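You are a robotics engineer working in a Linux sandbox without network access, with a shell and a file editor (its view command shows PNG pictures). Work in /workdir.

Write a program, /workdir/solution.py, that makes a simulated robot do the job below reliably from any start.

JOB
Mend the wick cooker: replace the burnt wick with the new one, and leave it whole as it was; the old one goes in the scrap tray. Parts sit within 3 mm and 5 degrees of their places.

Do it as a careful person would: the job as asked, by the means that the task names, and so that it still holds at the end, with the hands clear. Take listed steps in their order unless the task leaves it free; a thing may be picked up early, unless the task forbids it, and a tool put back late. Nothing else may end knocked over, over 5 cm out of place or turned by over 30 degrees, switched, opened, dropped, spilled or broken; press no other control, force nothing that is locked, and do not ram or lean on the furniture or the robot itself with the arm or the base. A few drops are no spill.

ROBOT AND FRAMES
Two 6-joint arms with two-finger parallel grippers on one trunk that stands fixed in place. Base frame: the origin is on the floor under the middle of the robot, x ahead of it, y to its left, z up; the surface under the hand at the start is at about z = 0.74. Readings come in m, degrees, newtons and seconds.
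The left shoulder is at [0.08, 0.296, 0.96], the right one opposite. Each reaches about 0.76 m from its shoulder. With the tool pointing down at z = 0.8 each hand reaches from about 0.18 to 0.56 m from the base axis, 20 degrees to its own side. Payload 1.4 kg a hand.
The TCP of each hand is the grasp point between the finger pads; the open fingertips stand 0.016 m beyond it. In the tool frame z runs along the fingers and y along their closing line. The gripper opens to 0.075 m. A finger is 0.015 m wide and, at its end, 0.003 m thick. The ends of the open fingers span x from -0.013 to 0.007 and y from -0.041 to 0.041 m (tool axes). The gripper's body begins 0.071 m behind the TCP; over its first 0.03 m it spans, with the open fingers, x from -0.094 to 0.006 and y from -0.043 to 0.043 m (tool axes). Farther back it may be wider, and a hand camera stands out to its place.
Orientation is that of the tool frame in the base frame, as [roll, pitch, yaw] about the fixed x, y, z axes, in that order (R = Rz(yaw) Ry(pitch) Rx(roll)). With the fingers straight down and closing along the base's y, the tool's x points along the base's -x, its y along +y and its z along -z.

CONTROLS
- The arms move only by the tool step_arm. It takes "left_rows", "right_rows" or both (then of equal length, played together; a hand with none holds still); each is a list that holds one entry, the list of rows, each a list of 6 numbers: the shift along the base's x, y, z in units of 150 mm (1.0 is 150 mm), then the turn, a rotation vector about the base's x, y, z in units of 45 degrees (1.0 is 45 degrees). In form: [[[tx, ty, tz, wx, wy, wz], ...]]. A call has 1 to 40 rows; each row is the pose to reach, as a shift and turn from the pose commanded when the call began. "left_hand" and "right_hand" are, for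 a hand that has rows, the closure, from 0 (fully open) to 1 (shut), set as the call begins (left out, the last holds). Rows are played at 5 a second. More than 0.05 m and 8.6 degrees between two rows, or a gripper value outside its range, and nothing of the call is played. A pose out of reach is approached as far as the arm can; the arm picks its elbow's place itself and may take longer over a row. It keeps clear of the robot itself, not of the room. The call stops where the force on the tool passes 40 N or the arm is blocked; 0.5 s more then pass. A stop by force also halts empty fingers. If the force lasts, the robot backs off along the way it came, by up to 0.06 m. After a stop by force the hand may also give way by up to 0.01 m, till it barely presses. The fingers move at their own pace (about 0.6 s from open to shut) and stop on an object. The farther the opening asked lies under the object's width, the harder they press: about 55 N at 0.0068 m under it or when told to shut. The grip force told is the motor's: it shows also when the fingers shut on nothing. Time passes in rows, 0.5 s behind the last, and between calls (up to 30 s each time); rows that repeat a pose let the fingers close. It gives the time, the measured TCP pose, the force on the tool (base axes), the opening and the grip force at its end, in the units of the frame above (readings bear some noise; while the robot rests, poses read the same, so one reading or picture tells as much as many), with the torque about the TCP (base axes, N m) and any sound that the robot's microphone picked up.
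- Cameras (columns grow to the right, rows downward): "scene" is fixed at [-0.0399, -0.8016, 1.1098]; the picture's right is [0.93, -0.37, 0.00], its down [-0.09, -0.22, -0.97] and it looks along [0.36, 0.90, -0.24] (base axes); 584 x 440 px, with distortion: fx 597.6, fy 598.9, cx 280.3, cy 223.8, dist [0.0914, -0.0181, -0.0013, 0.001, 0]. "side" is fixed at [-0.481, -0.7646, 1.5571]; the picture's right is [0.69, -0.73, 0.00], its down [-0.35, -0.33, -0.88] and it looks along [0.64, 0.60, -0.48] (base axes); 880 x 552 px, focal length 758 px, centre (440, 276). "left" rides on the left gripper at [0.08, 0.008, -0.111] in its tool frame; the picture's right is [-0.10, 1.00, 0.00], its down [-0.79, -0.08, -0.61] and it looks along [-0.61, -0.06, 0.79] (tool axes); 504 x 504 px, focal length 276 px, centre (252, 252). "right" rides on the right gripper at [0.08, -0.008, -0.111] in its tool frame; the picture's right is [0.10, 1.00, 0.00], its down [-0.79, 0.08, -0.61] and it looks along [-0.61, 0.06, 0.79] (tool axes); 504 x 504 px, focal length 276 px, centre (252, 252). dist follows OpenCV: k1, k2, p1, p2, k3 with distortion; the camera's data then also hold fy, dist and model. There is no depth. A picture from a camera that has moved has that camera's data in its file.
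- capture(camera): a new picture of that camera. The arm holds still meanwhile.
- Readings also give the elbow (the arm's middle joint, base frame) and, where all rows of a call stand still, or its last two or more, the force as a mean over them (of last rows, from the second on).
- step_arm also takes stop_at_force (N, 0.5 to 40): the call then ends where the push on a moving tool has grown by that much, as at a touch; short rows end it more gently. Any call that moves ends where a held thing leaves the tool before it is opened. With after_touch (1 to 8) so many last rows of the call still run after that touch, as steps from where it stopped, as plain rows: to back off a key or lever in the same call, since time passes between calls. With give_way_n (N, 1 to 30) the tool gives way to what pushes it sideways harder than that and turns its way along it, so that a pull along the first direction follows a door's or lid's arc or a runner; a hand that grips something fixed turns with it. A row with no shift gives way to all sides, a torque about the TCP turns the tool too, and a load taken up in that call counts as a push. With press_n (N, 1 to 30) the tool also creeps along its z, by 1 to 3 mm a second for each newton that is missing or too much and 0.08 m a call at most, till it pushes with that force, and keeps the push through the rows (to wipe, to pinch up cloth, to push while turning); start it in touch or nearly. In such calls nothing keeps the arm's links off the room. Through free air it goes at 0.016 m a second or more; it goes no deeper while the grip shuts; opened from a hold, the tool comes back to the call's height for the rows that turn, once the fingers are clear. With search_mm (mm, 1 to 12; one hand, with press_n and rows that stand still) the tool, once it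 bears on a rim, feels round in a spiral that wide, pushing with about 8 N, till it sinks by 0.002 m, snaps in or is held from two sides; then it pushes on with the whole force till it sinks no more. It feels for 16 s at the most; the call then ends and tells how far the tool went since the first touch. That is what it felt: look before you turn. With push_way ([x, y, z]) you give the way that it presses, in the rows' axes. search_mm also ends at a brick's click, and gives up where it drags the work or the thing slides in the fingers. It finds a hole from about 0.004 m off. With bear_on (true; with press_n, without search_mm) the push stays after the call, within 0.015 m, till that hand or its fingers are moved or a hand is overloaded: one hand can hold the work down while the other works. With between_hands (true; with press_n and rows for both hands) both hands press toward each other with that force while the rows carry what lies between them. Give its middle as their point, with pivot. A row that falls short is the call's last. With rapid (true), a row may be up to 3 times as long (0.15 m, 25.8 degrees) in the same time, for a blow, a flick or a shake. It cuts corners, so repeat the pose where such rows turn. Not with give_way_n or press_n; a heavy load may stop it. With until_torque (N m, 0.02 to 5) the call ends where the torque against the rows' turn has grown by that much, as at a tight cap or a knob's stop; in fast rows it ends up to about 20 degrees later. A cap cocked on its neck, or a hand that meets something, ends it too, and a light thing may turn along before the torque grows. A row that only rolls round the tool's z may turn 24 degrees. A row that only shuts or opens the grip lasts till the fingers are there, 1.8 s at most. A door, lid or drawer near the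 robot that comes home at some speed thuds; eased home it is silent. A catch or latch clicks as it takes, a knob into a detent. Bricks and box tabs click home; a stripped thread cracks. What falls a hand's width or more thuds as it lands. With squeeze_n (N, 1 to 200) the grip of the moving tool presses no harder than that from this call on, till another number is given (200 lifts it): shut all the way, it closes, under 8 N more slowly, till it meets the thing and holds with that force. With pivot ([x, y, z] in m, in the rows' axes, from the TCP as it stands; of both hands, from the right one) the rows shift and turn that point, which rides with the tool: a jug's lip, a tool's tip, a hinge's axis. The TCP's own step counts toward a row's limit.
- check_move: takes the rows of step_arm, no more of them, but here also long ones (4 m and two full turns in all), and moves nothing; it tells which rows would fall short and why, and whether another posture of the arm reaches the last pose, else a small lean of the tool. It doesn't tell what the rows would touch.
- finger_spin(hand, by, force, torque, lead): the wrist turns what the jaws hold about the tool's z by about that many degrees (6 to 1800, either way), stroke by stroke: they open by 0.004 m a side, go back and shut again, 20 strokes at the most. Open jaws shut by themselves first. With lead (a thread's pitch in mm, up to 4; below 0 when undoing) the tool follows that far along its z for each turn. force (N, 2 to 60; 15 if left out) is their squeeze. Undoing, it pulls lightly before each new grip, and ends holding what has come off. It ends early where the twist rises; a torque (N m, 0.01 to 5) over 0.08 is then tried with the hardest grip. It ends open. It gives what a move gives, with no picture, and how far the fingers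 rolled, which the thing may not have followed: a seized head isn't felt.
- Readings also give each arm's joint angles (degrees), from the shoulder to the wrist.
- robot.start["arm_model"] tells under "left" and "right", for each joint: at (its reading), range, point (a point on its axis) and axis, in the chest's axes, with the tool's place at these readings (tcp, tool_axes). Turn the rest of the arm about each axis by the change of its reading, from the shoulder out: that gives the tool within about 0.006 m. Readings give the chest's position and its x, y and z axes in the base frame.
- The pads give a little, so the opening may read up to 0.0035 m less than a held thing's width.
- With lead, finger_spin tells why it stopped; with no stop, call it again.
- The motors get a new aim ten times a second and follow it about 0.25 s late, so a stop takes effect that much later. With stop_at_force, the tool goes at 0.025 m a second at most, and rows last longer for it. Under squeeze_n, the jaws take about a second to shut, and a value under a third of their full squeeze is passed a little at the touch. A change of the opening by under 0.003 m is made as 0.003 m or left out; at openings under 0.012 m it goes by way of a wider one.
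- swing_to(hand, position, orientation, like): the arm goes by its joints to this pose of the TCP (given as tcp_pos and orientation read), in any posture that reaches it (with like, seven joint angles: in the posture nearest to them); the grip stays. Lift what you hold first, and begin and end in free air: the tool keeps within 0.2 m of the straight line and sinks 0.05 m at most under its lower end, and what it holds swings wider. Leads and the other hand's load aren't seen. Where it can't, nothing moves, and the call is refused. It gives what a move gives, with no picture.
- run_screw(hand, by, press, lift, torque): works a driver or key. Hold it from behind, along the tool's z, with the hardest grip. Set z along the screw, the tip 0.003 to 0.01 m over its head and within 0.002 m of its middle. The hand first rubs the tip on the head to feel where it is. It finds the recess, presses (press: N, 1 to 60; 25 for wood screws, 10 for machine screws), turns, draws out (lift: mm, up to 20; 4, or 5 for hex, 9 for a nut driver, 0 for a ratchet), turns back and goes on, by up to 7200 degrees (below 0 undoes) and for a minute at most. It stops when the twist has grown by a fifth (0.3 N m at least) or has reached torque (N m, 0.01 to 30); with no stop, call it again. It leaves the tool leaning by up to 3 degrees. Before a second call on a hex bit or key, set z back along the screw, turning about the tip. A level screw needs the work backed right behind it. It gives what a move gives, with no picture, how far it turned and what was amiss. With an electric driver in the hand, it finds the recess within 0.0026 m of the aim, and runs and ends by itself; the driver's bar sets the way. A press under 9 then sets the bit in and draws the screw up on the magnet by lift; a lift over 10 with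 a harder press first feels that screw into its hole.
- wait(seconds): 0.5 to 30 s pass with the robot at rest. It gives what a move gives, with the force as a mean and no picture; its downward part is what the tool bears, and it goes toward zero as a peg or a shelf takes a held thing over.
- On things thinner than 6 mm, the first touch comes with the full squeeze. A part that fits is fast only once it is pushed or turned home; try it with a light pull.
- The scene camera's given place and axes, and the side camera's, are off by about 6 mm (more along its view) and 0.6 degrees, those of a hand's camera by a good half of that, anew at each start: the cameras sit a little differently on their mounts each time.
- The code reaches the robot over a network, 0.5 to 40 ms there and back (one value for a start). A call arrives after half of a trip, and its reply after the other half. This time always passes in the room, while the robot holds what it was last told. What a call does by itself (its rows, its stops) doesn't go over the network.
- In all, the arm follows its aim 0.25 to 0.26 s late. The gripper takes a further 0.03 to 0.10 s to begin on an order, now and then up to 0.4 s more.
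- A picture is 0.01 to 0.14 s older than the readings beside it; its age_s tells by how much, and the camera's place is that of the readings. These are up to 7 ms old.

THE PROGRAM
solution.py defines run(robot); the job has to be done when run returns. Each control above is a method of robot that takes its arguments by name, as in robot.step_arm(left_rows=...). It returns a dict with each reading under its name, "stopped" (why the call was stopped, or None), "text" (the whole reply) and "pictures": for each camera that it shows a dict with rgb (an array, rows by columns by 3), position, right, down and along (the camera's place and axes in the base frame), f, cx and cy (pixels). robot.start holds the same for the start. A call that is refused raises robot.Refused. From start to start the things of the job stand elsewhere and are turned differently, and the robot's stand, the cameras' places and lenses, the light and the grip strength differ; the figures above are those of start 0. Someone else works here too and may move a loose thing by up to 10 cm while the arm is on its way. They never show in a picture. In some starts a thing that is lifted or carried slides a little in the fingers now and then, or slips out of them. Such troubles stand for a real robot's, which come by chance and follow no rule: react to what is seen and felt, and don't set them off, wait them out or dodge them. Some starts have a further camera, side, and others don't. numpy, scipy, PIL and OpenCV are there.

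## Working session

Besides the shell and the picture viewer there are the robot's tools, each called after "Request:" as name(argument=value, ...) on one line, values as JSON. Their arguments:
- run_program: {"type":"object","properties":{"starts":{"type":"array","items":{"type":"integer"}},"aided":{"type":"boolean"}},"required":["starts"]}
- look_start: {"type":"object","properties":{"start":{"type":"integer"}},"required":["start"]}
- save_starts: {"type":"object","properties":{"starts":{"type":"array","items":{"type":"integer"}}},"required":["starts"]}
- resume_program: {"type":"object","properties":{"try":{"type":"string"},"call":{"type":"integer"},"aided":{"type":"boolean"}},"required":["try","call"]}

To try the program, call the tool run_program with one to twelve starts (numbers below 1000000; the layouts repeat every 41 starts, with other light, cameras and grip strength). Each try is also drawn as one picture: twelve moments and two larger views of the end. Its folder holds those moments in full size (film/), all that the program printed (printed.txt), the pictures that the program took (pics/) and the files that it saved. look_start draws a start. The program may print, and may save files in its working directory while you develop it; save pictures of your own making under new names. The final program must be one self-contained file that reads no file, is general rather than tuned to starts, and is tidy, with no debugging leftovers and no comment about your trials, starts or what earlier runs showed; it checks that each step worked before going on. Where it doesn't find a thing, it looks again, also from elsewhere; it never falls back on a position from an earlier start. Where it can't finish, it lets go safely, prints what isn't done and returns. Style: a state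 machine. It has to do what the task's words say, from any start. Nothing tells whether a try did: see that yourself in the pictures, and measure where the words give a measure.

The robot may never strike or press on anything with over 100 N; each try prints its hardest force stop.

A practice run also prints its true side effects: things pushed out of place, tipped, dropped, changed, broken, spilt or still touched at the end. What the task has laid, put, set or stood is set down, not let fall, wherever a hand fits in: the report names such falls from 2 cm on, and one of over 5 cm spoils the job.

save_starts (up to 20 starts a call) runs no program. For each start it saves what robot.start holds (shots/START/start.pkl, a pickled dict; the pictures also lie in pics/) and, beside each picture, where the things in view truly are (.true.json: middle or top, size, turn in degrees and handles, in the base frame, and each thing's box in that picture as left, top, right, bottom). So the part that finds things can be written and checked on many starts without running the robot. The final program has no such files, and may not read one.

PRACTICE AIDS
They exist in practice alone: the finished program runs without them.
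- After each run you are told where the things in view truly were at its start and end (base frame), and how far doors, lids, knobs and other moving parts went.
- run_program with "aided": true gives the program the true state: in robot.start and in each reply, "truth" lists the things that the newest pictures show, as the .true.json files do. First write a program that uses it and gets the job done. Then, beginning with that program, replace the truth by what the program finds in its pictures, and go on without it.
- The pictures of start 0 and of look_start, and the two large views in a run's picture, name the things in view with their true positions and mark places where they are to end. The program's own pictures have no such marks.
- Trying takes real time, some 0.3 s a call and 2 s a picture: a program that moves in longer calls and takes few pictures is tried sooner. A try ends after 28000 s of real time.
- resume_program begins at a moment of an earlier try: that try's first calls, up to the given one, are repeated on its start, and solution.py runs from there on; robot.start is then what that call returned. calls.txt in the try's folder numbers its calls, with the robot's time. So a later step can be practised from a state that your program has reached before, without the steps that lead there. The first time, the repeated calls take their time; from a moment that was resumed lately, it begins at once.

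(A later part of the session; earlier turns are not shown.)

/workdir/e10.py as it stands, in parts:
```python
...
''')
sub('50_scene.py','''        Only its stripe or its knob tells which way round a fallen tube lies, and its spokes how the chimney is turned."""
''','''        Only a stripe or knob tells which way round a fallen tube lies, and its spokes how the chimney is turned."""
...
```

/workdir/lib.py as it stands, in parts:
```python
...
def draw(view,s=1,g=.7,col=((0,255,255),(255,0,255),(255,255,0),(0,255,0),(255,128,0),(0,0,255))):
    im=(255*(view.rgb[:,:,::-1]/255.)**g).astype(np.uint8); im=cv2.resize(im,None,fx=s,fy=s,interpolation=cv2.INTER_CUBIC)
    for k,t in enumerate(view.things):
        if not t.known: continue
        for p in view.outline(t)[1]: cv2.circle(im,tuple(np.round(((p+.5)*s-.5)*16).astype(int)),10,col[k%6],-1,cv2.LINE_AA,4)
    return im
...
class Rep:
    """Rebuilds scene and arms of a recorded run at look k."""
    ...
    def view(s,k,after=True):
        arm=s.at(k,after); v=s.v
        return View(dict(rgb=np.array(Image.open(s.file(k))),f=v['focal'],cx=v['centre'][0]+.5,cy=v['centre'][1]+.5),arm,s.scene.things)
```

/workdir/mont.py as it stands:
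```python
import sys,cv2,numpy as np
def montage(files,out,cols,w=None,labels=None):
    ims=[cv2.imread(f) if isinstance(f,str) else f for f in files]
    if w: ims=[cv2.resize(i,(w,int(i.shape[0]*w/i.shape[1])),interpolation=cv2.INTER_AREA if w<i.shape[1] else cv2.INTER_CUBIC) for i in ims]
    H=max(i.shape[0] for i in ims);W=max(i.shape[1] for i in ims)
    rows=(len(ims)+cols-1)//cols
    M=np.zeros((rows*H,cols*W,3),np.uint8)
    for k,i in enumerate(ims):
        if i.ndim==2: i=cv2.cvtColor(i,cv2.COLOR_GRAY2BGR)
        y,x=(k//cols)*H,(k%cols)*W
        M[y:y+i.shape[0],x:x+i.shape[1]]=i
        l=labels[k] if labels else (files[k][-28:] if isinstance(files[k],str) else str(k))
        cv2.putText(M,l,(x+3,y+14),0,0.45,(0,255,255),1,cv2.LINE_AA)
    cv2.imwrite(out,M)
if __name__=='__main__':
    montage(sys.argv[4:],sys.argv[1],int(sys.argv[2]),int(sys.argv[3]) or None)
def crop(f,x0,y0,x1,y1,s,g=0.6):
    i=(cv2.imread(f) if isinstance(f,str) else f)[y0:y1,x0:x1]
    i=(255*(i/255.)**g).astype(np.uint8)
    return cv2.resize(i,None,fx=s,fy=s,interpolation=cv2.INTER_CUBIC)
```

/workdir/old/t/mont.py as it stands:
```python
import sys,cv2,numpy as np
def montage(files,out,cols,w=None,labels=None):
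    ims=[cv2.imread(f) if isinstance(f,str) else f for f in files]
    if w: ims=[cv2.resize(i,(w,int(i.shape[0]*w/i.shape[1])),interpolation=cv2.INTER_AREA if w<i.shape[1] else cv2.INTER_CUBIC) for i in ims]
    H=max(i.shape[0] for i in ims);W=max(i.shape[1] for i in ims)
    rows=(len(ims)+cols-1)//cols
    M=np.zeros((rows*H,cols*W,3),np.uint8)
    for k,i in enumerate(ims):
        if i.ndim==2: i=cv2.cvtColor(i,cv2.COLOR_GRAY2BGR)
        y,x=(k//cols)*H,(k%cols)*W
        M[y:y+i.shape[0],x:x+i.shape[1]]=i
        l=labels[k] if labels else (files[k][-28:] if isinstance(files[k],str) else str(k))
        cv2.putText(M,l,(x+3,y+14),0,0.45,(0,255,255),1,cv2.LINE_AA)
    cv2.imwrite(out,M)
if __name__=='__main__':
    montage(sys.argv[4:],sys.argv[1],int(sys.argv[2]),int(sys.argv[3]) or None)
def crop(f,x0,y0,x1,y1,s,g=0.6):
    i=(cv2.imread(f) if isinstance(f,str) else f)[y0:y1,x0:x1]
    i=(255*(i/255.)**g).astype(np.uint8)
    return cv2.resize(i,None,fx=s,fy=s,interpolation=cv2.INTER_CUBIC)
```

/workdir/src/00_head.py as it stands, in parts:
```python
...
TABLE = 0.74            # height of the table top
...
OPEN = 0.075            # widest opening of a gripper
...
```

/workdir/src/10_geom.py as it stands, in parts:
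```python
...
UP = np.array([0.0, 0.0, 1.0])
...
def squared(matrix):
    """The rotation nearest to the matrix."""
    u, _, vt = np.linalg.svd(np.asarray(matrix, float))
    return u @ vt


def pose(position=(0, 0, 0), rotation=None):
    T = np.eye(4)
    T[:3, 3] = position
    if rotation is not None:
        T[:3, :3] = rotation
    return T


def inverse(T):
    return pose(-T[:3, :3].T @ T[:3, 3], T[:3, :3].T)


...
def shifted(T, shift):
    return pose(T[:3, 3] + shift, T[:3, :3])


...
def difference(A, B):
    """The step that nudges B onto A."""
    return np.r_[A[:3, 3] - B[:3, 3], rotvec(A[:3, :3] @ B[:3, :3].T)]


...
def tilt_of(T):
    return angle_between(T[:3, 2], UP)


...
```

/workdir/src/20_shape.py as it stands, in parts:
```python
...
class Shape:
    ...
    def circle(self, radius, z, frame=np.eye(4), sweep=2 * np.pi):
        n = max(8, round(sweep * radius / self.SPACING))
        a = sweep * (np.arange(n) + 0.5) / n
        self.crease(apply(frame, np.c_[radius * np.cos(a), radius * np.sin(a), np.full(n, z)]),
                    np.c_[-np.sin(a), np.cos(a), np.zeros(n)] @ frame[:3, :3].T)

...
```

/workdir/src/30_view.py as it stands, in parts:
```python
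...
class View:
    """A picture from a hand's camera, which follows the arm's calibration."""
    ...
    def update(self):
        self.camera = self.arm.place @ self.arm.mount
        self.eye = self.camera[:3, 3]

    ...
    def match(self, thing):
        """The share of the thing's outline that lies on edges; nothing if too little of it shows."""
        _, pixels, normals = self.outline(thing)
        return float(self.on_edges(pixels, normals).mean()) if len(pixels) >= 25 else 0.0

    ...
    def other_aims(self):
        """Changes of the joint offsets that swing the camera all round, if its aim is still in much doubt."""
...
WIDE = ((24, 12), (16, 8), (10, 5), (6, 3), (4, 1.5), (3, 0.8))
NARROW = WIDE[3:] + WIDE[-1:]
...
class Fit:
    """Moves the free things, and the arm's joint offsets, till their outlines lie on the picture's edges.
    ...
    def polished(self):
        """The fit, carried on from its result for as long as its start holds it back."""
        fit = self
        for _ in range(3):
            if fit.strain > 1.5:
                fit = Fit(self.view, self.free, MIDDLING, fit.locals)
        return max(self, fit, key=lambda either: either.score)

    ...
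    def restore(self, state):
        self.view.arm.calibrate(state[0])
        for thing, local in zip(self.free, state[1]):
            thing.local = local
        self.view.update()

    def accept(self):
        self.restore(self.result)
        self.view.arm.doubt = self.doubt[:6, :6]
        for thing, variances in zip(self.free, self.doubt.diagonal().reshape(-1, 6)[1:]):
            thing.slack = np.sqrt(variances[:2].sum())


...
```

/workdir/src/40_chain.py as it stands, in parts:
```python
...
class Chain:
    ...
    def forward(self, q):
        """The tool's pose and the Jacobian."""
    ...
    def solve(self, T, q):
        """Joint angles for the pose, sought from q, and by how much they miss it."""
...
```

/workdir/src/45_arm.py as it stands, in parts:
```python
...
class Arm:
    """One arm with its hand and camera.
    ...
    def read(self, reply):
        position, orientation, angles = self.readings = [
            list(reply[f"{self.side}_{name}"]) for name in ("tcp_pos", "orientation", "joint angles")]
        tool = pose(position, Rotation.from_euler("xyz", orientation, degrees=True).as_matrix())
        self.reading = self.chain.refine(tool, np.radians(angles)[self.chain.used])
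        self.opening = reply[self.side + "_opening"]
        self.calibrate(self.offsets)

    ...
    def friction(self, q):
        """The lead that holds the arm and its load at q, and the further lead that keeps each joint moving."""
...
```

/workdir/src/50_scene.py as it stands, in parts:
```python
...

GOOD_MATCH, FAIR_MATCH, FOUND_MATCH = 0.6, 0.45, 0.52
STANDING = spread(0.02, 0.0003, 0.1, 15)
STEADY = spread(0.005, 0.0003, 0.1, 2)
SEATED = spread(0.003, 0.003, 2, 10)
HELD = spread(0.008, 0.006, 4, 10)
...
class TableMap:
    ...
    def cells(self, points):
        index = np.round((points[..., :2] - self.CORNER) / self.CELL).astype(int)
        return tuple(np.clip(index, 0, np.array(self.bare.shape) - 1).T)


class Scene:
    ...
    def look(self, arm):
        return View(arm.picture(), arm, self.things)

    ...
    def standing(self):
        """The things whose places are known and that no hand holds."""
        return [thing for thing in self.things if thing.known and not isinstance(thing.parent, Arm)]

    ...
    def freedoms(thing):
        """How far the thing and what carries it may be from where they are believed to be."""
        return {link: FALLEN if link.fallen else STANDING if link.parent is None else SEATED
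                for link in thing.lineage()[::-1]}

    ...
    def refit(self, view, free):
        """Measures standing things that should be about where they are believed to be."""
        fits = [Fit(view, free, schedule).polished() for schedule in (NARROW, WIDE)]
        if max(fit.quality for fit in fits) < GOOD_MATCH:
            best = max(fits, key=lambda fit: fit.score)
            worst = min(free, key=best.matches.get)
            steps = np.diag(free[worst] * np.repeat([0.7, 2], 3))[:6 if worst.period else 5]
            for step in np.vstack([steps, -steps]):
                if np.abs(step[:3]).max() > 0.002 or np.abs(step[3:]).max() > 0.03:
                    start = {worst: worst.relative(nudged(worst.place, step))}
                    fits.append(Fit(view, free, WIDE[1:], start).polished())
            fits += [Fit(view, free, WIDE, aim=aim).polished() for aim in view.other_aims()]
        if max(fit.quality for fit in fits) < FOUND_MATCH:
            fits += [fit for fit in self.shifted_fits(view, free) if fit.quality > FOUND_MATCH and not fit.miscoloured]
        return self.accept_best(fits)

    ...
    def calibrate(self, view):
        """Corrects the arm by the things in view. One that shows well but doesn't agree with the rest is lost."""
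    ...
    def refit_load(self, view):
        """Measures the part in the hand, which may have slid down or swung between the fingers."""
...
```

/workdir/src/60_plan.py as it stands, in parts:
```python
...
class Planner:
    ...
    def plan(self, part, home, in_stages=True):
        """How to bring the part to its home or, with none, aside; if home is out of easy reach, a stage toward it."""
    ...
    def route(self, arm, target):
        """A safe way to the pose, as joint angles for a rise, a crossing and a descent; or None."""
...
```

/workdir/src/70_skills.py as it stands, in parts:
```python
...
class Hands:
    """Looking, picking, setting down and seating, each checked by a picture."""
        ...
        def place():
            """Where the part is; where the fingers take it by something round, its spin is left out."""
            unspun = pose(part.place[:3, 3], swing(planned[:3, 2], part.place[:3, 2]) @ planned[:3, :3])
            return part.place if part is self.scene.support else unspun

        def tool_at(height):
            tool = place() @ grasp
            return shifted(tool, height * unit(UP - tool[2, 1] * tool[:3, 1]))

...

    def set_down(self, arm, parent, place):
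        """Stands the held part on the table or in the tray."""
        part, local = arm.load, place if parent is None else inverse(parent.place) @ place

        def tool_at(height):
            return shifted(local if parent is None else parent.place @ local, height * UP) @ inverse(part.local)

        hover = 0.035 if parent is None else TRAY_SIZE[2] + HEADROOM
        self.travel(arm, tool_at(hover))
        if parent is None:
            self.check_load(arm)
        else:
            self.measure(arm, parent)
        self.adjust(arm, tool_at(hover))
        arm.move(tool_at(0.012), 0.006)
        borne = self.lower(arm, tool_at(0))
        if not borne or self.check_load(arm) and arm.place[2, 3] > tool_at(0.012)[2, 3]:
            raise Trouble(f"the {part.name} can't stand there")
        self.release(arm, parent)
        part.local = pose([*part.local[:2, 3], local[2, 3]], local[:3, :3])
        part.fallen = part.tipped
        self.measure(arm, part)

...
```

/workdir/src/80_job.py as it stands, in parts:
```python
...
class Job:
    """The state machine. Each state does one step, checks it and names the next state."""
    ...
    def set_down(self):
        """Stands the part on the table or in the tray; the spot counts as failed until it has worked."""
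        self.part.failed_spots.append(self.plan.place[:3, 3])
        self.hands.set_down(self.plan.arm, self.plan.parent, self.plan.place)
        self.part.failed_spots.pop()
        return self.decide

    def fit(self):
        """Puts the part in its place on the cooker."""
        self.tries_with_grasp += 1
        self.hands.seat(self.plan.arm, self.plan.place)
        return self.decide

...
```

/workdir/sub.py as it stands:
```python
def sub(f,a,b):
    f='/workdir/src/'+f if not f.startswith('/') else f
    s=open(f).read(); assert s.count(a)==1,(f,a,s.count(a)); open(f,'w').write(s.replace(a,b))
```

```bash
cd /workdir && python3 - <<'E'
from lib import *
ps=[p for p in sorted(glob.glob('runs/032_start369/pics/*.png')) if '/000_' not in p]
for i,p in enumerate(ps[26:60],26):
    j=json.load(open(p[:-3]+'json')); print(i,p.split('/')[-1][:-4],(np.array(j['position'])*1e3).round().astype(int),end=' | ')
ims=[cv2.imread(ps[i]) for i in (29,30,31,32,33,34,35,36)]
montage(ims,'v/a.png',4,380,[str(i) for i in (29,30,31,32,33,34,35,36)])
ps=[p for p in sorted(glob.glob('runs/032_start366/pics/*.png')) if '/000_' not in p]
n=len(ps); ks=list(range(n-12,n-4)); print(n)
montage([cv2.imread(ps[i]) for i in ks],'v/b.png',4,380,[str(i) for i in ks])
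E
```

```text
26 096_left [242 198 948] | 27 098_left [242 196 908] | 28 100_left [242 196 908] | 29 104_left [240 198 980] | 30 109_left [250 -20 915] | 31 114_left [251 -32 868] | 32 116_left [251 -32 869] | 33 122_left [254 -57 909] | 34 126_left [255 -49 869] | 35 129_left [255 -49 870] | 36 134_left [250   3 911] | 37 139_left [251  -8 869] | 38 141_left [251  -8 870] | 39 147_left [254 -33 909] | 40 152_left [252 -31 870] | 41 154_left [252 -31 871] | 42 159_left [254 -57 912] | 43 164_left [253 -45 871] | 44 166_left [253 -45 871] | 45 172_left [246 -46 912] | 46 176_left [246 -45 871] | 47 178_left [246 -45 872] | 48 183_left [253 -20 914] | 49 187_left [252 -32 871] | 50 189_left [252 -32 872] | 51 195_left [220 -15 911] | 52 199_left [208 -17 869] | 53 202_left [208 -17 870] | 54 207_left [237 -35 910] | 55 212_left [244 -31 872] | 56 215_left [246 -31 926] | 57 220_left [263  92 905] | 58 222_left [254  90 896] | 59 225_left [255  91 858] | 59
```

View /workdir/v/a.png

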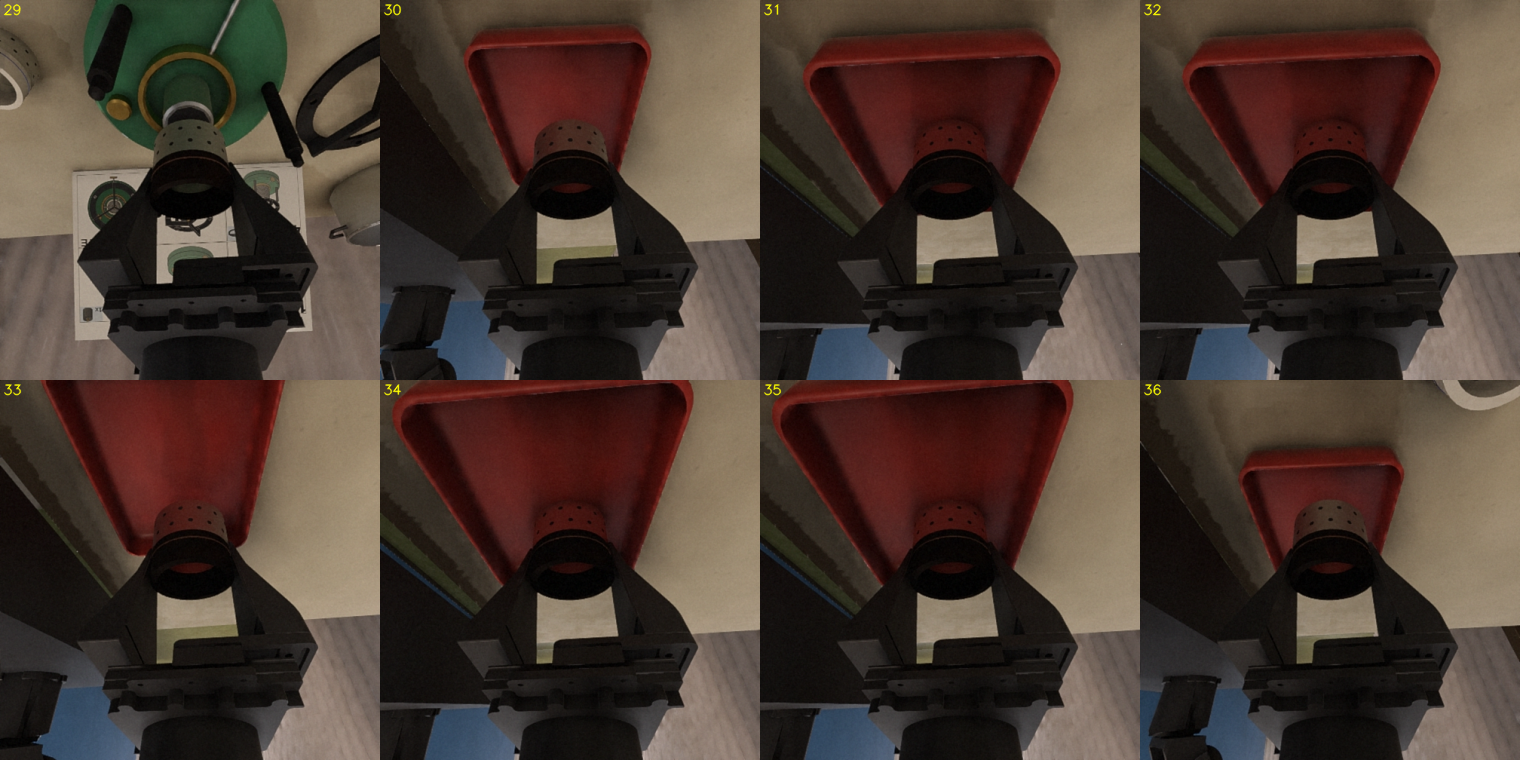

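View /workdir/v/b.png

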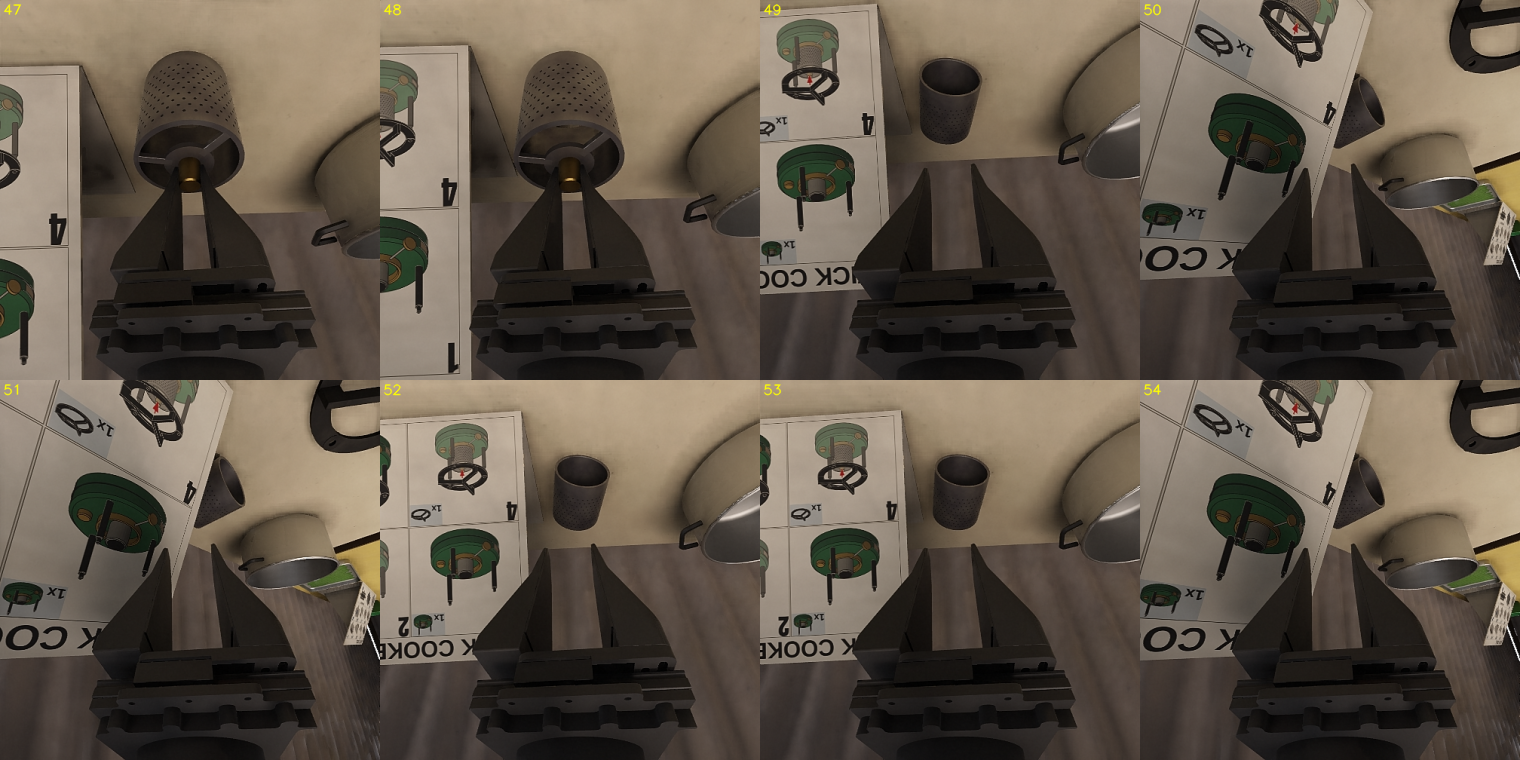

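```bash
cd /workdir && cat > rp.py <<'E'
# replays the pictures of a try that has no log: rp.setup(run) -> job
from lib import *
import os
def cam(p):
    j=json.load(open(p[:-3]+'json')); j['rgb']=np.array(Image.open(p).convert('RGB')); return j
def cpose(j): return pose(j['position'],squared([j[k] for k in('right','down','along')]).T)
def setup(run,seed,hook=None):
    d=glob.glob(f'runs/{run}*')[0]
    class R:
        Refused=type('Refused',(Exception,),{})
    R.start={k:v for k,v in pickle.load(open(f'shots/{seed}/start.pkl','rb')).items() if k not in('pictures','truth')}
    pics=[p for p in sorted(glob.glob(d+'/pics/*.png')) if '/000_' not in p]
    job=Job(R); job.k=-1; job.pics=pics
    nominal={a.side:inverse(a.chain.forward(a.reading)[0])@cpose(cam(f'{d}/pics/000_{a.side}.png')) for a in job.hands.arms}
    def command(a,aims,**o):
        a.reading=aims[-1]-a.friction(aims[-1])[0]-a.offsets; a.calibrate(a.offsets); a.aim=a.reading
        c=o.get(a.side+'_hand')
        if c is not None: a.opening=OPEN*(1-c) if c<1 else job.part.width
    Arm.command=command; Arm.anchor=lambda a:None; Hands.lower=lambda h,a,t:True
    op=Arm.picture
    def picture(a):
        job.k+=1; p=pics[job.k]; j=cam(p); assert a.side in p,(p,a.side)
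        was=a.place; a.reading=a.chain.solve(cpose(j)@inverse(nominal[a.side]),a.reading)[0]; a.calibrate(a.offsets)
        R.capture=staticmethod(lambda camera:{'pictures':{camera:j}})
        if hook: hook(job,a,was)
        return op(a)
    Arm.picture=picture
    return job
E
cat > t42.py <<'E'
from rp import *
def hook(job,a,was):
    sc=job.scene
    if job.k>=24: print(job.k,a.side[0],(a.place[:3,3]*1e3).round(),'jump',((a.place-was)[:3,3]*1e3).round(),'off',np.degrees(a.offsets).round(1),a.load and ('foot',round((a.load.place[2,3]-TABLE)*1e3,1),round(tilt_of(a.load.place),1)),'tray',(sc.tray.place[:3,3]*1e3).round())
job=setup('032_start369',369,hook); state=job.prepare
while job.k<33:
    try: state=state()
    except Trouble as t:
        print('!!',t)
        arm=job.hands.arms[0]; v=View(cam(job.pics[job.k]),arm,job.scene.things); keep=(arm.offsets,arm.doubt,job.scene.tray.local)
        print('refit tray',job.scene.refit(v,job.scene.freedoms(job.scene.tray)),'foot',(arm.load.place[2,3]-TABLE)*1e3,np.degrees(arm.offsets).round(1),v.match(job.scene.tray))
        arm.calibrate(keep[0]); arm.doubt,job.scene.tray.local=keep[1:]
        state=job.recover
E
echo
```

```text
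(no output)
```

Request:
save_starts(starts=[366,369])

```text
shots/366: start.pkl, pics/000_scene.true.json, pics/000_right.true.json, pics/000_left.true.json, pics/000_side.true.json
shots/369: start.pkl, pics/000_scene.true.json, pics/000_right.true.json, pics/000_left.true.json, pics/000_side.true.json
```

```bash
cd /workdir && python3 t42.py 2>&1 | tail -22
```

```text
    try: state=state()
               ~~~~~^^
  File "/workdir/src/80_job.py", line 117, in take
    self.hands.pick(self.plan.arm, self.part, self.plan.grasp)
    ~~~~~~~~~~~~~~~^^^^^^^^^^^^^^^^^^^^^^^^^^^^^^^^^^^^^^^^^^^
  File "/workdir/src/70_skills.py", line 136, in pick
    measure()
    ~~~~~~~^^
  File "/workdir/src/70_skills.py", line 127, in measure
    self.measure(arm, part)
    ~~~~~~~~~~~~^^^^^^^^^^^
  File "/workdir/src/70_skills.py", line 65, in measure
    raise Trouble(f"the {lost.name} isn't where it was")
lib.Trouble: the new wick isn't where it was

During handling of the above exception, another exception occurred:

Traceback (most recent call last):
  File "/workdir/t42.py", line 11, in <module>
    print('refit tray',job.scene.refit(v,job.scene.freedoms(job.scene.tray)),'foot',(arm.load.place[2,3]-TABLE)*1e3,np.degrees(arm.offsets).round(1),v.match(job.scene.tray))
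                                                                                     ^^^^^^^^^^^^^^
AttributeError: 'NoneType' object has no attribute 'place'
```

```bash
cd /workdir && python3 t42.py 2>&1 | grep -v '^ \|^$' | sed 's/np.float64//g' | head -14 | cut -c1-170
```

```text
24 l [301. 550. 897.] jump [ 1. -0. -0.] off [-1.1 -0.3  0.4  0.8 -2.6  0.5] None tray [ 252. -133.  740.]
25 l [351. 190. 888.] jump [-1. -1.  1.] off [-1.3 -0.1  0.5  0.7 -3.9  0.9] None tray [ 252. -133.  740.]
26 l [352. 192. 872.] jump [-1. -0.  1.] off [-1.2 -0.2  0.4  0.7 -2.6  0.6] None tray [ 252. -133.  740.]
27 l [352. 191. 832.] jump [-0.  0.  1.] off [-1.2 -0.2  0.4  0.7 -2.5  0.6] None tray [ 252. -133.  740.]
28 l [352. 191. 832.] jump [0. 0. 0.] off [-1.2 -0.1  0.4  0.7 -2.6  0.6] ('foot', (54.6), 0.3) tray [ 252. -133.  740.]
29 l [351. 192. 904.] jump [-1.  1. -1.] off [-1.2 -0.1  0.4  0.7 -2.6  0.6] ('foot', (126.1), 0.3) tray [ 252. -133.  740.]
30 l [ 253. -128.  836.] jump [ 3.  2. -1.] off [-1.2 -0.1  0.4  0.7 -2.6  0.6] ('foot', (58.7), 0.1) tray [ 252. -133.  740.]
31 l [ 252. -132.  780.] jump [  8.  -7. -14.] off [-1.3  0.9  1.   1.4 -2.2  1.1] ('foot', (2.5), 1.6) tray [ 245. -128.  740.]
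32 l [ 251. -132.  781.] jump [ -0.  -1. -54.] off [-1.3  0.9  1.   1.4 -2.2  1.1] None tray [ 245. -128.  740.]
33 l [ 254. -159.  817.] jump [ -73. -166.  -15.] off [-1.3  1.2  0.5  1.1 -2.1  0.9] None tray [ 247. -131.  740.]
!! the new wick isn't where it was
Traceback (most recent call last):
lib.Trouble: the new wick isn't where it was
During handling of the above exception, another exception occurred:
```

```bash
cd /workdir && cat > t43.py <<'E'
from rp import *
job=setup('032_start369',369); state=job.prepare
class Stop(Exception): pass
def low(h,a,t):
    if a.load is job.scene.burnt: raise Stop
    return True
Hands.lower=low
try:
    while 1: state=state()
except Stop: pass
arm=job.hands.arms[0]; sc=job.scene; part=arm.load; arm.opening=.0547; before=part.local; ims=[]
for k in (31,32,34,35,37,40,43,46,49,52,55):
    job.k=k-1; part.local=before; v=sc.look(arm); got=[]
    f0=Fit(v,{part:HELD},NARROW).polished()
    sc.accept_best=lambda fits,least=FAIR_MATCH: got.extend(fits); sc.refit_load(v); del sc.accept_best
    b=max(got,key=lambda g:g.merit)
    print(k,f'foot {(part.place[2,3]-TABLE)*1e3:.1f} q0 {f0.quality:.2f} m0 {f0.merit:.2f}',(difference(f0.locals[part],before)*K).round(0),f'| q {b.quality:.2f} m {b.merit:.2f}',(difference(b.locals[part],before)*K).round(0))
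E
python3 t43.py; sed -n 84,100p runs/032_start369/calls.txt | tr '\n' ';'
```

```text
31 foot 2.5 q0 0.60 m0 0.59 [-0. -0. -0.  0. -1. -0.] | q 0.60 m 0.59 [-0. -0. -0.  0. -1. -0.]
32 foot 3.3 q0 0.62 m0 0.61 [-0. -0. -0.  0. -1. -0.] | q 0.62 m 0.61 [-0. -0. -0.  0. -1. -0.]
34 foot 3.0 q0 0.59 m0 0.59 [-0. -0. -0.  0. -1. -0.] | q 0.60 m 0.59 [-0. -0. -0.  0. -1. -0.]
35 foot 3.5 q0 0.56 m0 0.55 [-0. -0. -0.  0. -1. -0.] | q 0.58 m 0.57 [-1. -0.  0.  0. -1. -0.]
37 foot 2.0 q0 0.58 m0 0.57 [-1. -0. -0.  1. -2. -0.] | q 0.59 m 0.58 [-1. -0. -0.  0. -2. -0.]
40 foot 2.6 q0 0.58 m0 0.57 [-1. -0. -0.  0. -2. -0.] | q 0.59 m 0.58 [-1. -0. -0.  0. -2. -0.]
43 foot 2.9 q0 0.60 m0 0.59 [-1. -0. -0.  1. -2. -0.] | q 0.60 m 0.59 [-1. -0. -0.  1. -2. -0.]
46 foot 3.1 q0 0.60 m0 0.59 [-1. -0. -0.  1. -2. -0.] | q 0.60 m 0.59 [-1. -0. -0.  1. -2. -0.]
49 foot 2.5 q0 0.56 m0 0.55 [-1. -0. -0.  1. -2. -0.] | q 0.57 m 0.55 [-1. -0. -0.  1. -2. -0.]
52 foot 2.2 q0 0.58 m0 0.57 [-1. -0. -0.  1. -2. -0.] | q 0.59 m 0.57 [-1. -0. -0.  1. -2. -0.]
55 foot 3.2 q0 0.58 m0 0.57 [-1. -0. -0.  1. -2. -0.] | q 0.61 m 0.59 [-1. -0. -0.  1. -2. -0.]
84 160.5 s step_arm;85 168.2 s step_arm;86 169.8 s step_arm;87 169.8 s capture;88 172.1 s step_arm;89 175.0 s step_arm;90 177.4 s step_arm;91 177.4 s capture;92 180.3 s step_arm;93 180.3 s capture;94 183.8 s step_arm;95 185.4 s step_arm;96 187.3 s step_arm;97 189.0 s step_arm;98 189.0 s capture;99 190.8 s step_arm;100 193.8 s step_arm;
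```

```bash
cd /workdir && cat > t44.py <<'E'
from rp import *
import re
q=[float(x) for f in glob.glob('runs/02[4578]_*/log.txt') for x in re.findall(r'fit scrap tray q([\d.]+)',open(f).read())]
print('tray q',np.percentile(q,[0,2,5,10,25,50]).round(2))
job=setup('032_start369',369); state=job.prepare
while job.k<29: state=state()
arm=job.hands.arms[0]; sc=job.scene; arm.opening=.0547
keep=(arm.offsets,arm.doubt,sc.tray.local,arm.looked_from); rng=np.random.default_rng(0)
for n in range(8):
    arm.calibrate(keep[0]+np.radians(rng.normal(0,.15,6))); arm.doubt,sc.tray.local,arm.looked_from=keep[1],shifted(keep[2],np.r_[rng.normal(0,.002,2),0]),keep[3]; out=[]
    for k in (30,33,36,39):
        job.k=k-1; v=sc.look(arm); ok=sc.refit(v,sc.freedoms(sc.tray)); m=v.match(sc.tray)
        rd=arm.chain.solve(arm.chain.forward(arm.reading)[0],arm.reading)[0]
        floor=(arm.load.place[2,3]-TABLE)*1e3-(cam(job.pics[k])['position'][2]-.869)*1e3
        out.append(f'q{m:.2f} floor~{floor:.0f}')
    print(*out,sep=' | ')
E
python3 t44.py
```

```text
tray q [0.62 0.71 0.75 0.78 0.81 0.86]
q0.66 floor~2 | q0.71 floor~-1 | q0.70 floor~-1 | q0.77 floor~0
q0.67 floor~2 | q0.71 floor~-1 | q0.70 floor~-1 | q0.77 floor~0
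q0.65 floor~2 | q0.72 floor~-1 | q0.70 floor~-1 | q0.76 floor~0
q0.67 floor~2 | q0.71 floor~-1 | q0.69 floor~-1 | q0.77 floor~0
q0.65 floor~2 | q0.72 floor~-1 | q0.70 floor~-1 | q0.76 floor~0
q0.65 floor~2 | q0.72 floor~-1 | q0.70 floor~-1 | q0.77 floor~0
q0.63 floor~2 | q0.71 floor~-1 | q0.69 floor~-1 | q0.78 floor~0
q0.64 floor~2 | q0.70 floor~-1 | q0.69 floor~-1 | q0.73 floor~-2
```

```bash
cd /workdir && awk '/capture/{n++; if(n>=30&&n<=35||n>=54&&n<=57) print "pic",n-1,"call",$1,$2, "steps before:",s; s=""; t=$2; next} {s=s sprintf(" %.1f",$2-t); t=$2}' runs/032_start369/calls.txt; cat > t45.py <<'E'
from rp import *
job=setup('032_start369',369); state=job.prepare
while job.k<29: state=state()
state=state(); print(state.__name__,job.plan.place[:3,3],job.plan.cost)
arm=job.hands.arms[0]; sc=job.scene; part=arm.load; before=part.local
for op in (.054,.0547,.055,.0554):
  for k in (30,31):
    arm.opening=op; part.local=before; job.k=k-1; v=sc.look(arm); ok=sc.refit_load(v); print(op,k,ok,round(v.match(part),2),(difference(part.local,before)*K).round(1))
E
python3 t45.py
```

```text
pic 29 call 83 158.6 steps before:  2.5 4.0
pic 30 call 87 169.8 steps before:  1.9 7.7 1.6
pic 31 call 91 177.4 steps before:  2.3 2.9 2.4
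pic 32 call 93 180.3 steps before:  2.9
pic 33 call 98 189.0 steps before:  3.5 1.6 1.9 1.7
pic 34 call 102 196.1 steps before:  1.8 3.0 2.3
pic 53 call 169 312.8 steps before:  2.9
pic 54 call 174 323.5 steps before:  3.4 1.8 4.0 1.5
pic 55 call 178 331.6 steps before:  2.8 2.9 2.4
pic 56 call 181 336.6 steps before:  2.3 2.7
set_down [ 0.25 -0.13  0.74] 0.1294186265266297
0.054 30 True 0.65 [-0.   0.  -0.  -0.1 -0.   0. ]
0.054 31 True 0.56 [-0.3 -0.2 -0.1  0.3 -0.7 -0.1]
0.0547 30 True 0.64 [-0.   0.  -0.  -0.1 -0.   0. ]
0.0547 31 True 0.56 [-0.3 -0.2 -0.1  0.3 -0.8 -0.1]
0.055 30 True 0.64 [-0.   0.  -0.  -0.1 -0.   0. ]
0.055 31 True 0.56 [-0.3 -0.2 -0.1  0.3 -0.8 -0.1]
0.0554 30 True 0.64 [-0.   0.  -0.  -0.1 -0.   0. ]
0.0554 31 True 0.56 [-0.3 -0.2 -0.1  0.3 -0.8 -0.1]
```

```bash
cd /workdir && cat > t46.py <<'E'
from rp import *
job=setup('032_start369',369); state=job.prepare
while job.k<29: state=state()
arm=job.hands.arms[0]; sc=job.scene; arm.opening=.0547
keep=(arm.offsets,arm.doubt,sc.tray.local,arm.looked_from); rng=np.random.default_rng(0); ims=[];lab=[]
for k in (30,33,39):
    arm.calibrate(keep[0]); arm.doubt,sc.tray.local,arm.looked_from=keep[1:]; job.k=k-1; v=sc.look(arm); res={}
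    for n in range(30):
        aim=np.linalg.lstsq(arm.jacobian,np.r_[rng.normal(0,.008,3),rng.normal(0,.01,3)],rcond=None)[0]
        f=Fit(v,sc.freedoms(sc.tray),(WIDE,NARROW)[n%2],aim=aim).polished(); z=arm.chain.forward(arm.reading+f.result[0])[0][2,3]-arm.place[2,3]
        key=round(z*1e3/4)*4
        if key not in res or f.quality>res[key].quality: res[key]=f
    print(k,{a:round(float(b.quality),2) for a,b in sorted(res.items())})
    if k==33:
        for a in sorted(res,key=lambda a:-res[a].quality)[:3]:
            res[a].restore(res[a].result); ims.append(draw(v,2,.5)[:560,100:900]); lab.append(f'{a} {res[a].quality:.2f}')
montage(ims,'v/a.png',3,560,lab)
E
python3 t46.py
```

```text
30 {-12: 0.68, -8: 0.68, -4: 0.26, 0: 0.48, 4: 0.63, 16: 0.15}
33 {-20: 0.45, -12: 0.81, -8: 0.33, -4: 0.39, 0: 0.45, 4: 0.59}
39 {-12: 0.82, -4: 0.35, 0: 0.31, 4: 0.63, 8: 0.43, 12: 0.34}
```

View /workdir/v/a.png

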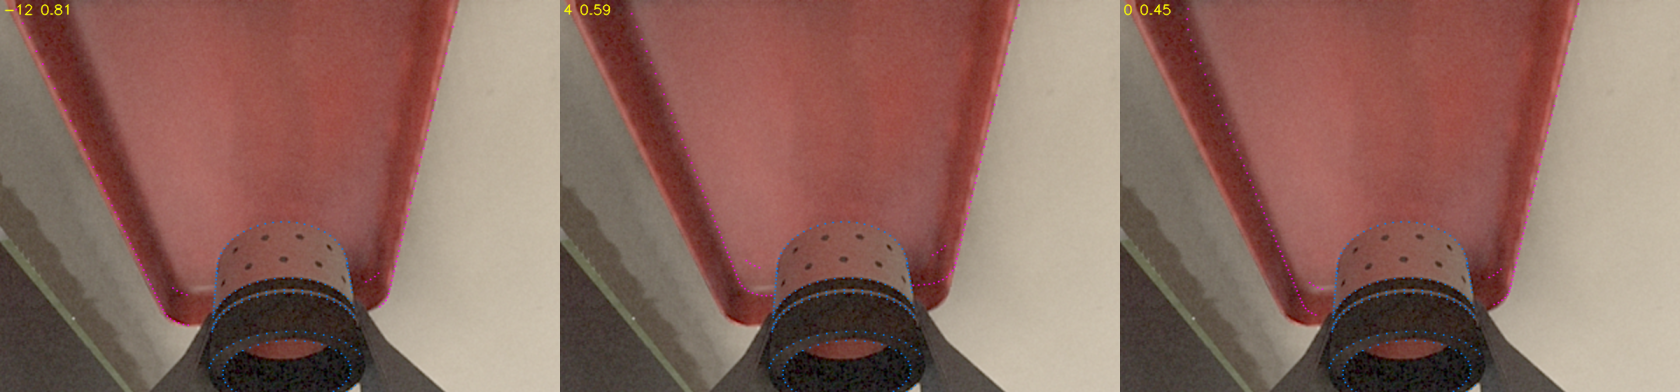

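```bash
cd /workdir && grep -n -A12 'def other_aims' src/30_view.py; grep -n 'GOOD_MATCH' src/*.py | cut -c1-150; cat > e13.py <<'E'
from sub import sub
sub('50_scene.py','''        if max(fit.quality for fit in fits) < GOOD_MATCH:
            best = max(fits, key=lambda fit: fit.score)
''','''        if max(fit.quality for fit in fits) < (CRISP_MATCH if self.tray in free else GOOD_MATCH):
            best = max(fits, key=lambda fit: fit.score)
''')
sub('50_scene.py','''GOOD_MATCH, FAIR_MATCH, FOUND_MATCH = 0.6, 0.45, 0.52
''','''GOOD_MATCH, FAIR_MATCH, FOUND_MATCH = 0.6, 0.45, 0.52
CRISP_MATCH = 0.75      # asked of the tray, whose rim also matches the foot of its wall quite well
''')
sub('70_skills.py','''    def set_down(self, arm, parent, place):
        """Stands the held part on the table or in the tray."""
''','''    def set_down(self, arm, parent, place, leeway=0.024):
        """Stands the held part on the table or in the tray, unless it is borne more than leeway too high."""
''')
sub('70_skills.py','arm.place[2, 3] > tool_at(0.012)[2, 3]:','arm.place[2, 3] > tool_at(leeway)[2, 3]:')
sub('80_job.py','''        """Stands the part on the table or in the tray; the spot counts as failed until it has worked."""
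        self.part.failed_spots.append(self.plan.place[:3, 3])
        self.hands.set_down(self.plan.arm, self.plan.parent, self.plan.place)
''','''        """Stands the part on the table or in the tray; the spot counts as failed until it has worked.

        Where spot after spot seems too high it is the arm that reads wrong, so each failure widens the leeway."""
        leeway = min(0.012 + 0.006 * len(self.part.failed_spots), 0.024)
        self.part.failed_spots.append(self.plan.place[:3, 3])
        self.hands.set_down(self.plan.arm, self.plan.parent, self.plan.place, leeway)
''')
E
cat > t47.py <<'E'
from rp import *
job=setup('032_start369',369); state=job.prepare
while job.k<29: state=state()
arm=job.hands.arms[0]; sc=job.scene; arm.opening=.0547
keep=(arm.offsets,arm.doubt,sc.tray.local,arm.looked_from); rng=np.random.default_rng(0)
job.k=29; v=sc.look(arm); z0=arm.place[2,3]; fs=[]
for n in range(30):
    aim=np.linalg.lstsq(arm.jacobian,np.r_[rng.normal(0,.008,3),rng.normal(0,.01,3)],rcond=None)[0]
    f=Fit(v,sc.freedoms(sc.tray),(WIDE,NARROW)[n%2],aim=aim).polished()
    if arm.chain.forward(arm.reading+f.result[0])[0][2,3]>z0+.002: fs.append(f)
max(fs,key=lambda f:f.quality).accept(); wrong=(arm.offsets,arm.doubt,sc.tray.local,arm.looked_from)
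for k in (30,33,36,39,42,45,48,51,54):
    arm.calibrate(wrong[0]); arm.doubt,sc.tray.local,arm.looked_from=wrong[1:]
    job.k=k-1; v=sc.look(arm); z=arm.place[2,3]; ok=sc.refit(v,sc.freedoms(sc.tray)); print(k,f'q{v.match(sc.tray):.2f} dz{(arm.place[2,3]-z)*1e3:.0f}',end=' | ')
print()
E
python3 t47.py; python3 e13.py; python3 t47.py
```

```text
114:    def other_aims(self):
115-        """Changes of the joint offsets that swing the camera all round, if its aim is still in much doubt."""
116-        slopes = self.camera[:3, :2].T @ self.arm.jacobian[3:]
117-        doubt = slopes @ self.arm.doubt @ slopes.T
118-        if np.degrees(np.sqrt(np.trace(doubt))) < 2:
119-            return []
120-        return [self.arm.doubt @ slopes.T @ np.linalg.solve(doubt, np.radians(polar(6, way)[:2]))
121-                for way in range(0, 360, 45)]
122-
123-    def shown(self, thing):
124-        """The share of the thing that is in the picture and behind nothing else."""
125-        own = [other for other in self.things if thing in other.lineage()]
126-        return self.sees(apply(thing.place, thing.shape.points[::4]), ignore=own).mean()
src/50_scene.py:5:GOOD_MATCH, FAIR_MATCH, FOUND_MATCH = 0.6, 0.45, 0.52
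src/50_scene.py:160:        if max(fit.quality for fit in fits) < GOOD_MATCH:
src/50_scene.py:195:        if fits[0].quality < GOOD_MATCH:
src/50_scene.py:291:            if any(fit.quality > GOOD_MATCH + 0.05 for fit in found):
30 q0.62 dz-0 | 33 q0.57 dz-1 | 36 q0.64 dz0 | 39 q0.61 dz0 | 42 q0.58 dz-1 | 45 q0.59 dz-2 | 48 q0.61 dz0 | 51 q0.50 dz2 | 54 q0.56 dz-2 | 
30 q0.61 dz-0 | 33 q0.59 dz-1 | 36 q0.64 dz0 | 39 q0.61 dz0 | 42 q0.57 dz-1 | 45 q0.59 dz-2 | 48 q0.61 dz0 | 51 q0.50 dz1 | 54 q0.57 dz-2 | 
```

```bash
cd /workdir && cat > t48.py <<'E'
from rp import *
import lib
def trial(sc,arm,look,label):
    keep=(arm.offsets,arm.doubt,sc.tray.local,arm.looked_from); out=[]
    for crisp in (.6,.75):
        lib.CRISP_MATCH=crisp; rng=np.random.default_rng(1); zs=[]
        for n in range(16):
            arm.calibrate(keep[0]); arm.doubt,sc.tray.local,arm.looked_from=keep[1:]; v=look(); z=arm.place[2,3]
            aim=np.linalg.lstsq(arm.jacobian,np.r_[rng.normal(0,.005,3),rng.normal(0,.005,3)],rcond=None)[0]
            arm.calibrate(arm.offsets+aim); v.update()
            ok=sc.refit(v,sc.freedoms(sc.tray)); zs.append(round((arm.place[2,3]-z)*1e3) if ok else 99)
        print(label,crisp,sorted(zs))
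job=setup('032_start369',369); state=job.prepare
while job.k<29: state=state()
arm=job.hands.arms[0]; arm.opening=.0547
def look(): job.k=29; return job.scene.look(arm)
trial(job.scene,arm,look,'369')
r=Rep('028_start340'); v=r.view(30,False)
trial(r.scene,r.arm,lambda:v,'340')
E
timeout 550 python3 t48.py
```

```text
369 0.6 [-13, -12, -12, -11, -11, -11, -11, -11, -11, -11, -10, 4, 4, 4, 4, 4]
369 0.75 [-13, -12, -11, -11, -11, -11, -10, -10, -10, -10, -10, 4, 4, 4, 4, 4]
340 0.6 [-12, -12, -11, -9, -9, -8, -8, -8, -8, -8, -8, -8, -8, -8, -7, 12]
340 0.75 [-12, -12, -9, -9, -8, -8, -8, -8, -8, -8, -8, -8, -8, -8, -7, 12]
```

```bash
cd /workdir && cat > e14.py <<'E'
from sub import sub
sub('30_view.py','''    def shown(self, thing):
''','''    def other_heights(self):
        """Changes of the joint offsets that raise and lower the hand, if its height is still in doubt."""
        jacobian = self.arm.jacobian
        if np.sqrt(jacobian[2] @ self.arm.doubt @ jacobian[2]) < 0.002:
            return []
        return [np.linalg.lstsq(jacobian, np.r_[rise * UP, 0, 0, 0], rcond=0.01)[0] for rise in (-0.014, 0.014)]

    def shown(self, thing):
''')
sub('50_scene.py','for aim in view.other_aims()]','for aim in view.other_aims() + view.other_heights()]')
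E
python3 e14.py; sed -i 's/for crisp in (.6,.75)/for crisp in (.75,)/' t48.py; timeout 550 python3 t48.py; awk 'length>120' src/*.py
```

```text
369 0.75 [-13, -12, -12, -12, -11, -11, -11, -11, -11, -10, -10, -10, -10, -10, 4, 4]
340 0.75 [-12, -12, -9, -9, -8, -8, -8, -8, -8, -8, -8, -8, -8, -8, -8, -7]
```

```bash
cd /workdir && cat > t49.py <<'E'
from rp import *
job=setup('032_start366',366); state=job.prepare; sc=job.scene
while not (job.k>=48): state=state()
state=state(); arm=job.plan.arm; part=sc.chimney
print(job.k,state.__name__,'chimney at',part.place[:3,3]*1e3,'tool',arm.place[:3,3]*1e3)
tgt=shifted(job.plan.place,(part.clear-part.seat)*UP)@inverse(part.local)
for leg in job.planner.route(arm,tgt): print(len(leg),[tuple(((arm.chain.forward(q)[0]@part.local)[:3,3]*1e3-[0,0,740]).round().astype(int).tolist()) for q in leg[:9]])
j=cam(job.pics[49]); j8=cam(job.pics[48]); print('cam 48',j8['position'],'49',j['position'])
room=sc.table.room(); im=np.dstack([sc.table.bare*120+(room+.008>part.radius+.018)*120]*3).astype(np.uint8)
for t in sc.standing()+[part]:
    c=sc.table.cells(t.place[:3,3]); cv2.circle(im,(int(c[1]),int(c[0])),int(t.radius/.005),(0,0,255),1)
cv2.imwrite('v/a.png',cv2.resize(im[::-1,::-1],None,fx=3,fy=3,interpolation=0))
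E
python3 t49.py; cat dry.py | head -60
```

```text
48 fit chimney at [559.78 383.15 773.3 ] tool [556.5  382.48 874.1 ]
1 [(560, 383, 35)]
36 [(560, 383, 35), (553, 374, 35), (549, 369, 47), (545, 365, 59), (538, 356, 59), (531, 346, 59), (523, 337, 59), (516, 328, 59), (509, 319, 59)]
1 [(318, 191, 133)]
cam 48 [0.4524, 0.3621, 0.9499] 49 [0.4431, 0.3491, 1.0274]
# offline dry run of the state machine: ideal arms and eyes. dry.py seed0 seed1 [mode]
from sim import *
import io,contextlib
LOG=[]
def follow(a,path):
    for q in path:
        if a.load:
            P=a.chain.forward(q)[0]@a.load.local; sc=SC[0]; b=sc.bearer(a.load,P)
            low=apply(P,a.load.shape.cloud)[:,2].min()-TABLE
            floor=TRAY_FLOOR if b is sc.tray else a.load.seat if b is sc.cooker and np.linalg.norm((P-sc.cooker.place)[:2,3])<.004 else 0
            if low<floor-.0005 and low<apply(a.load.place,a.load.shape.cloud)[:,2].min()-TABLE: return
        setq(a,q)
Arm.follow=follow
Arm.pulse=lambda a,ch:follow(a,[a.q+ch])
def grip(a,o,force=200,rows=5): a.opening=o if o>0 else (a.load or JOB[0].part).width
Arm.grip=grip
Arm.anchor=lambda a:None
Scene.look=lambda s,a:None
Scene.refit=lambda s,v,f:True
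Scene.refit_load=lambda s,v:True
Scene.map_table=lambda *a:None
def search(h,t):
    t.put(t.last_seen,h.scene.bearer(t,t.last_seen))
Hands.search=search
op=Planner.plan
def plan(pl,part,home,**k):
    t=time.time(); p=op(pl,part,home,**k)
    if p is None: LOG.append(f'{part.name[:3]}:NONE')
    else:
        T=(part.place if part.parent is not p.arm else p.place)@p.grasp
        LOG.append(f"{part.name[:3]}{'<' if part.parent is not p.arm else '>'}{p.arm.side[0]}"+(f"{getattr(p.parent,'name','tab')[:3]}" if part.parent is p.arm else '')+(f"(l{lean_of(T):.0f},t{tilt_of(p.place):.0f},c{p.cost:.0f})" if part.fallen or part.tipped or p.cost>6 else '')+('' if time.time()-t<15 else f'[{time.time()-t:.0f}s]'))
    return p
Planner.plan=plan
SC=[None];JOB=[None]
def job(s):
    h=setup(s); R=Fake(s); R.Refused=KeyError; j=Job(R); j.hands,j.scene,j.planner=h,h.scene,h.planner
    SC[0]=h.scene; JOB[0]=j; j.prepare=j.decide; j.restart=j.decide
    for a in h.arms: h.rest(a)
    return j
def go(j):
    out=io.StringIO()
    with contextlib.redirect_stdout(out): j.run()
    return [l[:70] for l in out.getvalue().splitlines() if not l.startswith('The cooker has')]
def case(seed,name=None,tilt=90):
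    LOG.clear(); j=job(seed%41); sc=j.scene; rng=np.random.default_rng(seed); what=''
    if name:
        part=getattr(sc,name); seq=[sc.support,sc.chimney,sc.burnt]
        for p in seq[:min(3,[*seq,sc.fresh].index(part))]:
            pl=op(j.planner,p,sc.tray if p is sc.burnt else None); p.put(pl.place,pl.parent)
        part.parent,part.local=None,None
        for _ in range(1000):
            r=part.rests([float(tilt)]); r=r[rng.integers(len(r))]
            spot=sc.cooker.place[:3,3]+polar(rng.uniform(.1,.25),rng.uniform(0,360)); P=shifted(r,spot)
            if sc.table.bare[sc.table.cells(spot)] and sc.table.room()[sc.table.cells(spot)]>.03 and all(gap(part.shape,P,o.shape,o.place)>.002 for o in sc.standing()) and sc.bearer(part,P) is None: break
        part.put(P,None); part.fallen=True; LOG.clear()
        what=f'at{np.round(spot[:2]*1e3).astype(int)} axis{wrap(bearing(P[:3,2])-min(j.hands.arms,key=lambda a:a.distance_to(spot)).heading_to(spot)):.0f} gap{min(gap(part.shape,P,o.shape,o.place) for o in sc.standing() if o is not part)*1e3:.0f}'
    return j,what
if __name__=='__main__':
  for seed in eval(sys.argv[1]):
    t0=time.time(); j,what=case(seed,*sys.argv[2:]); sc=j.scene
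```

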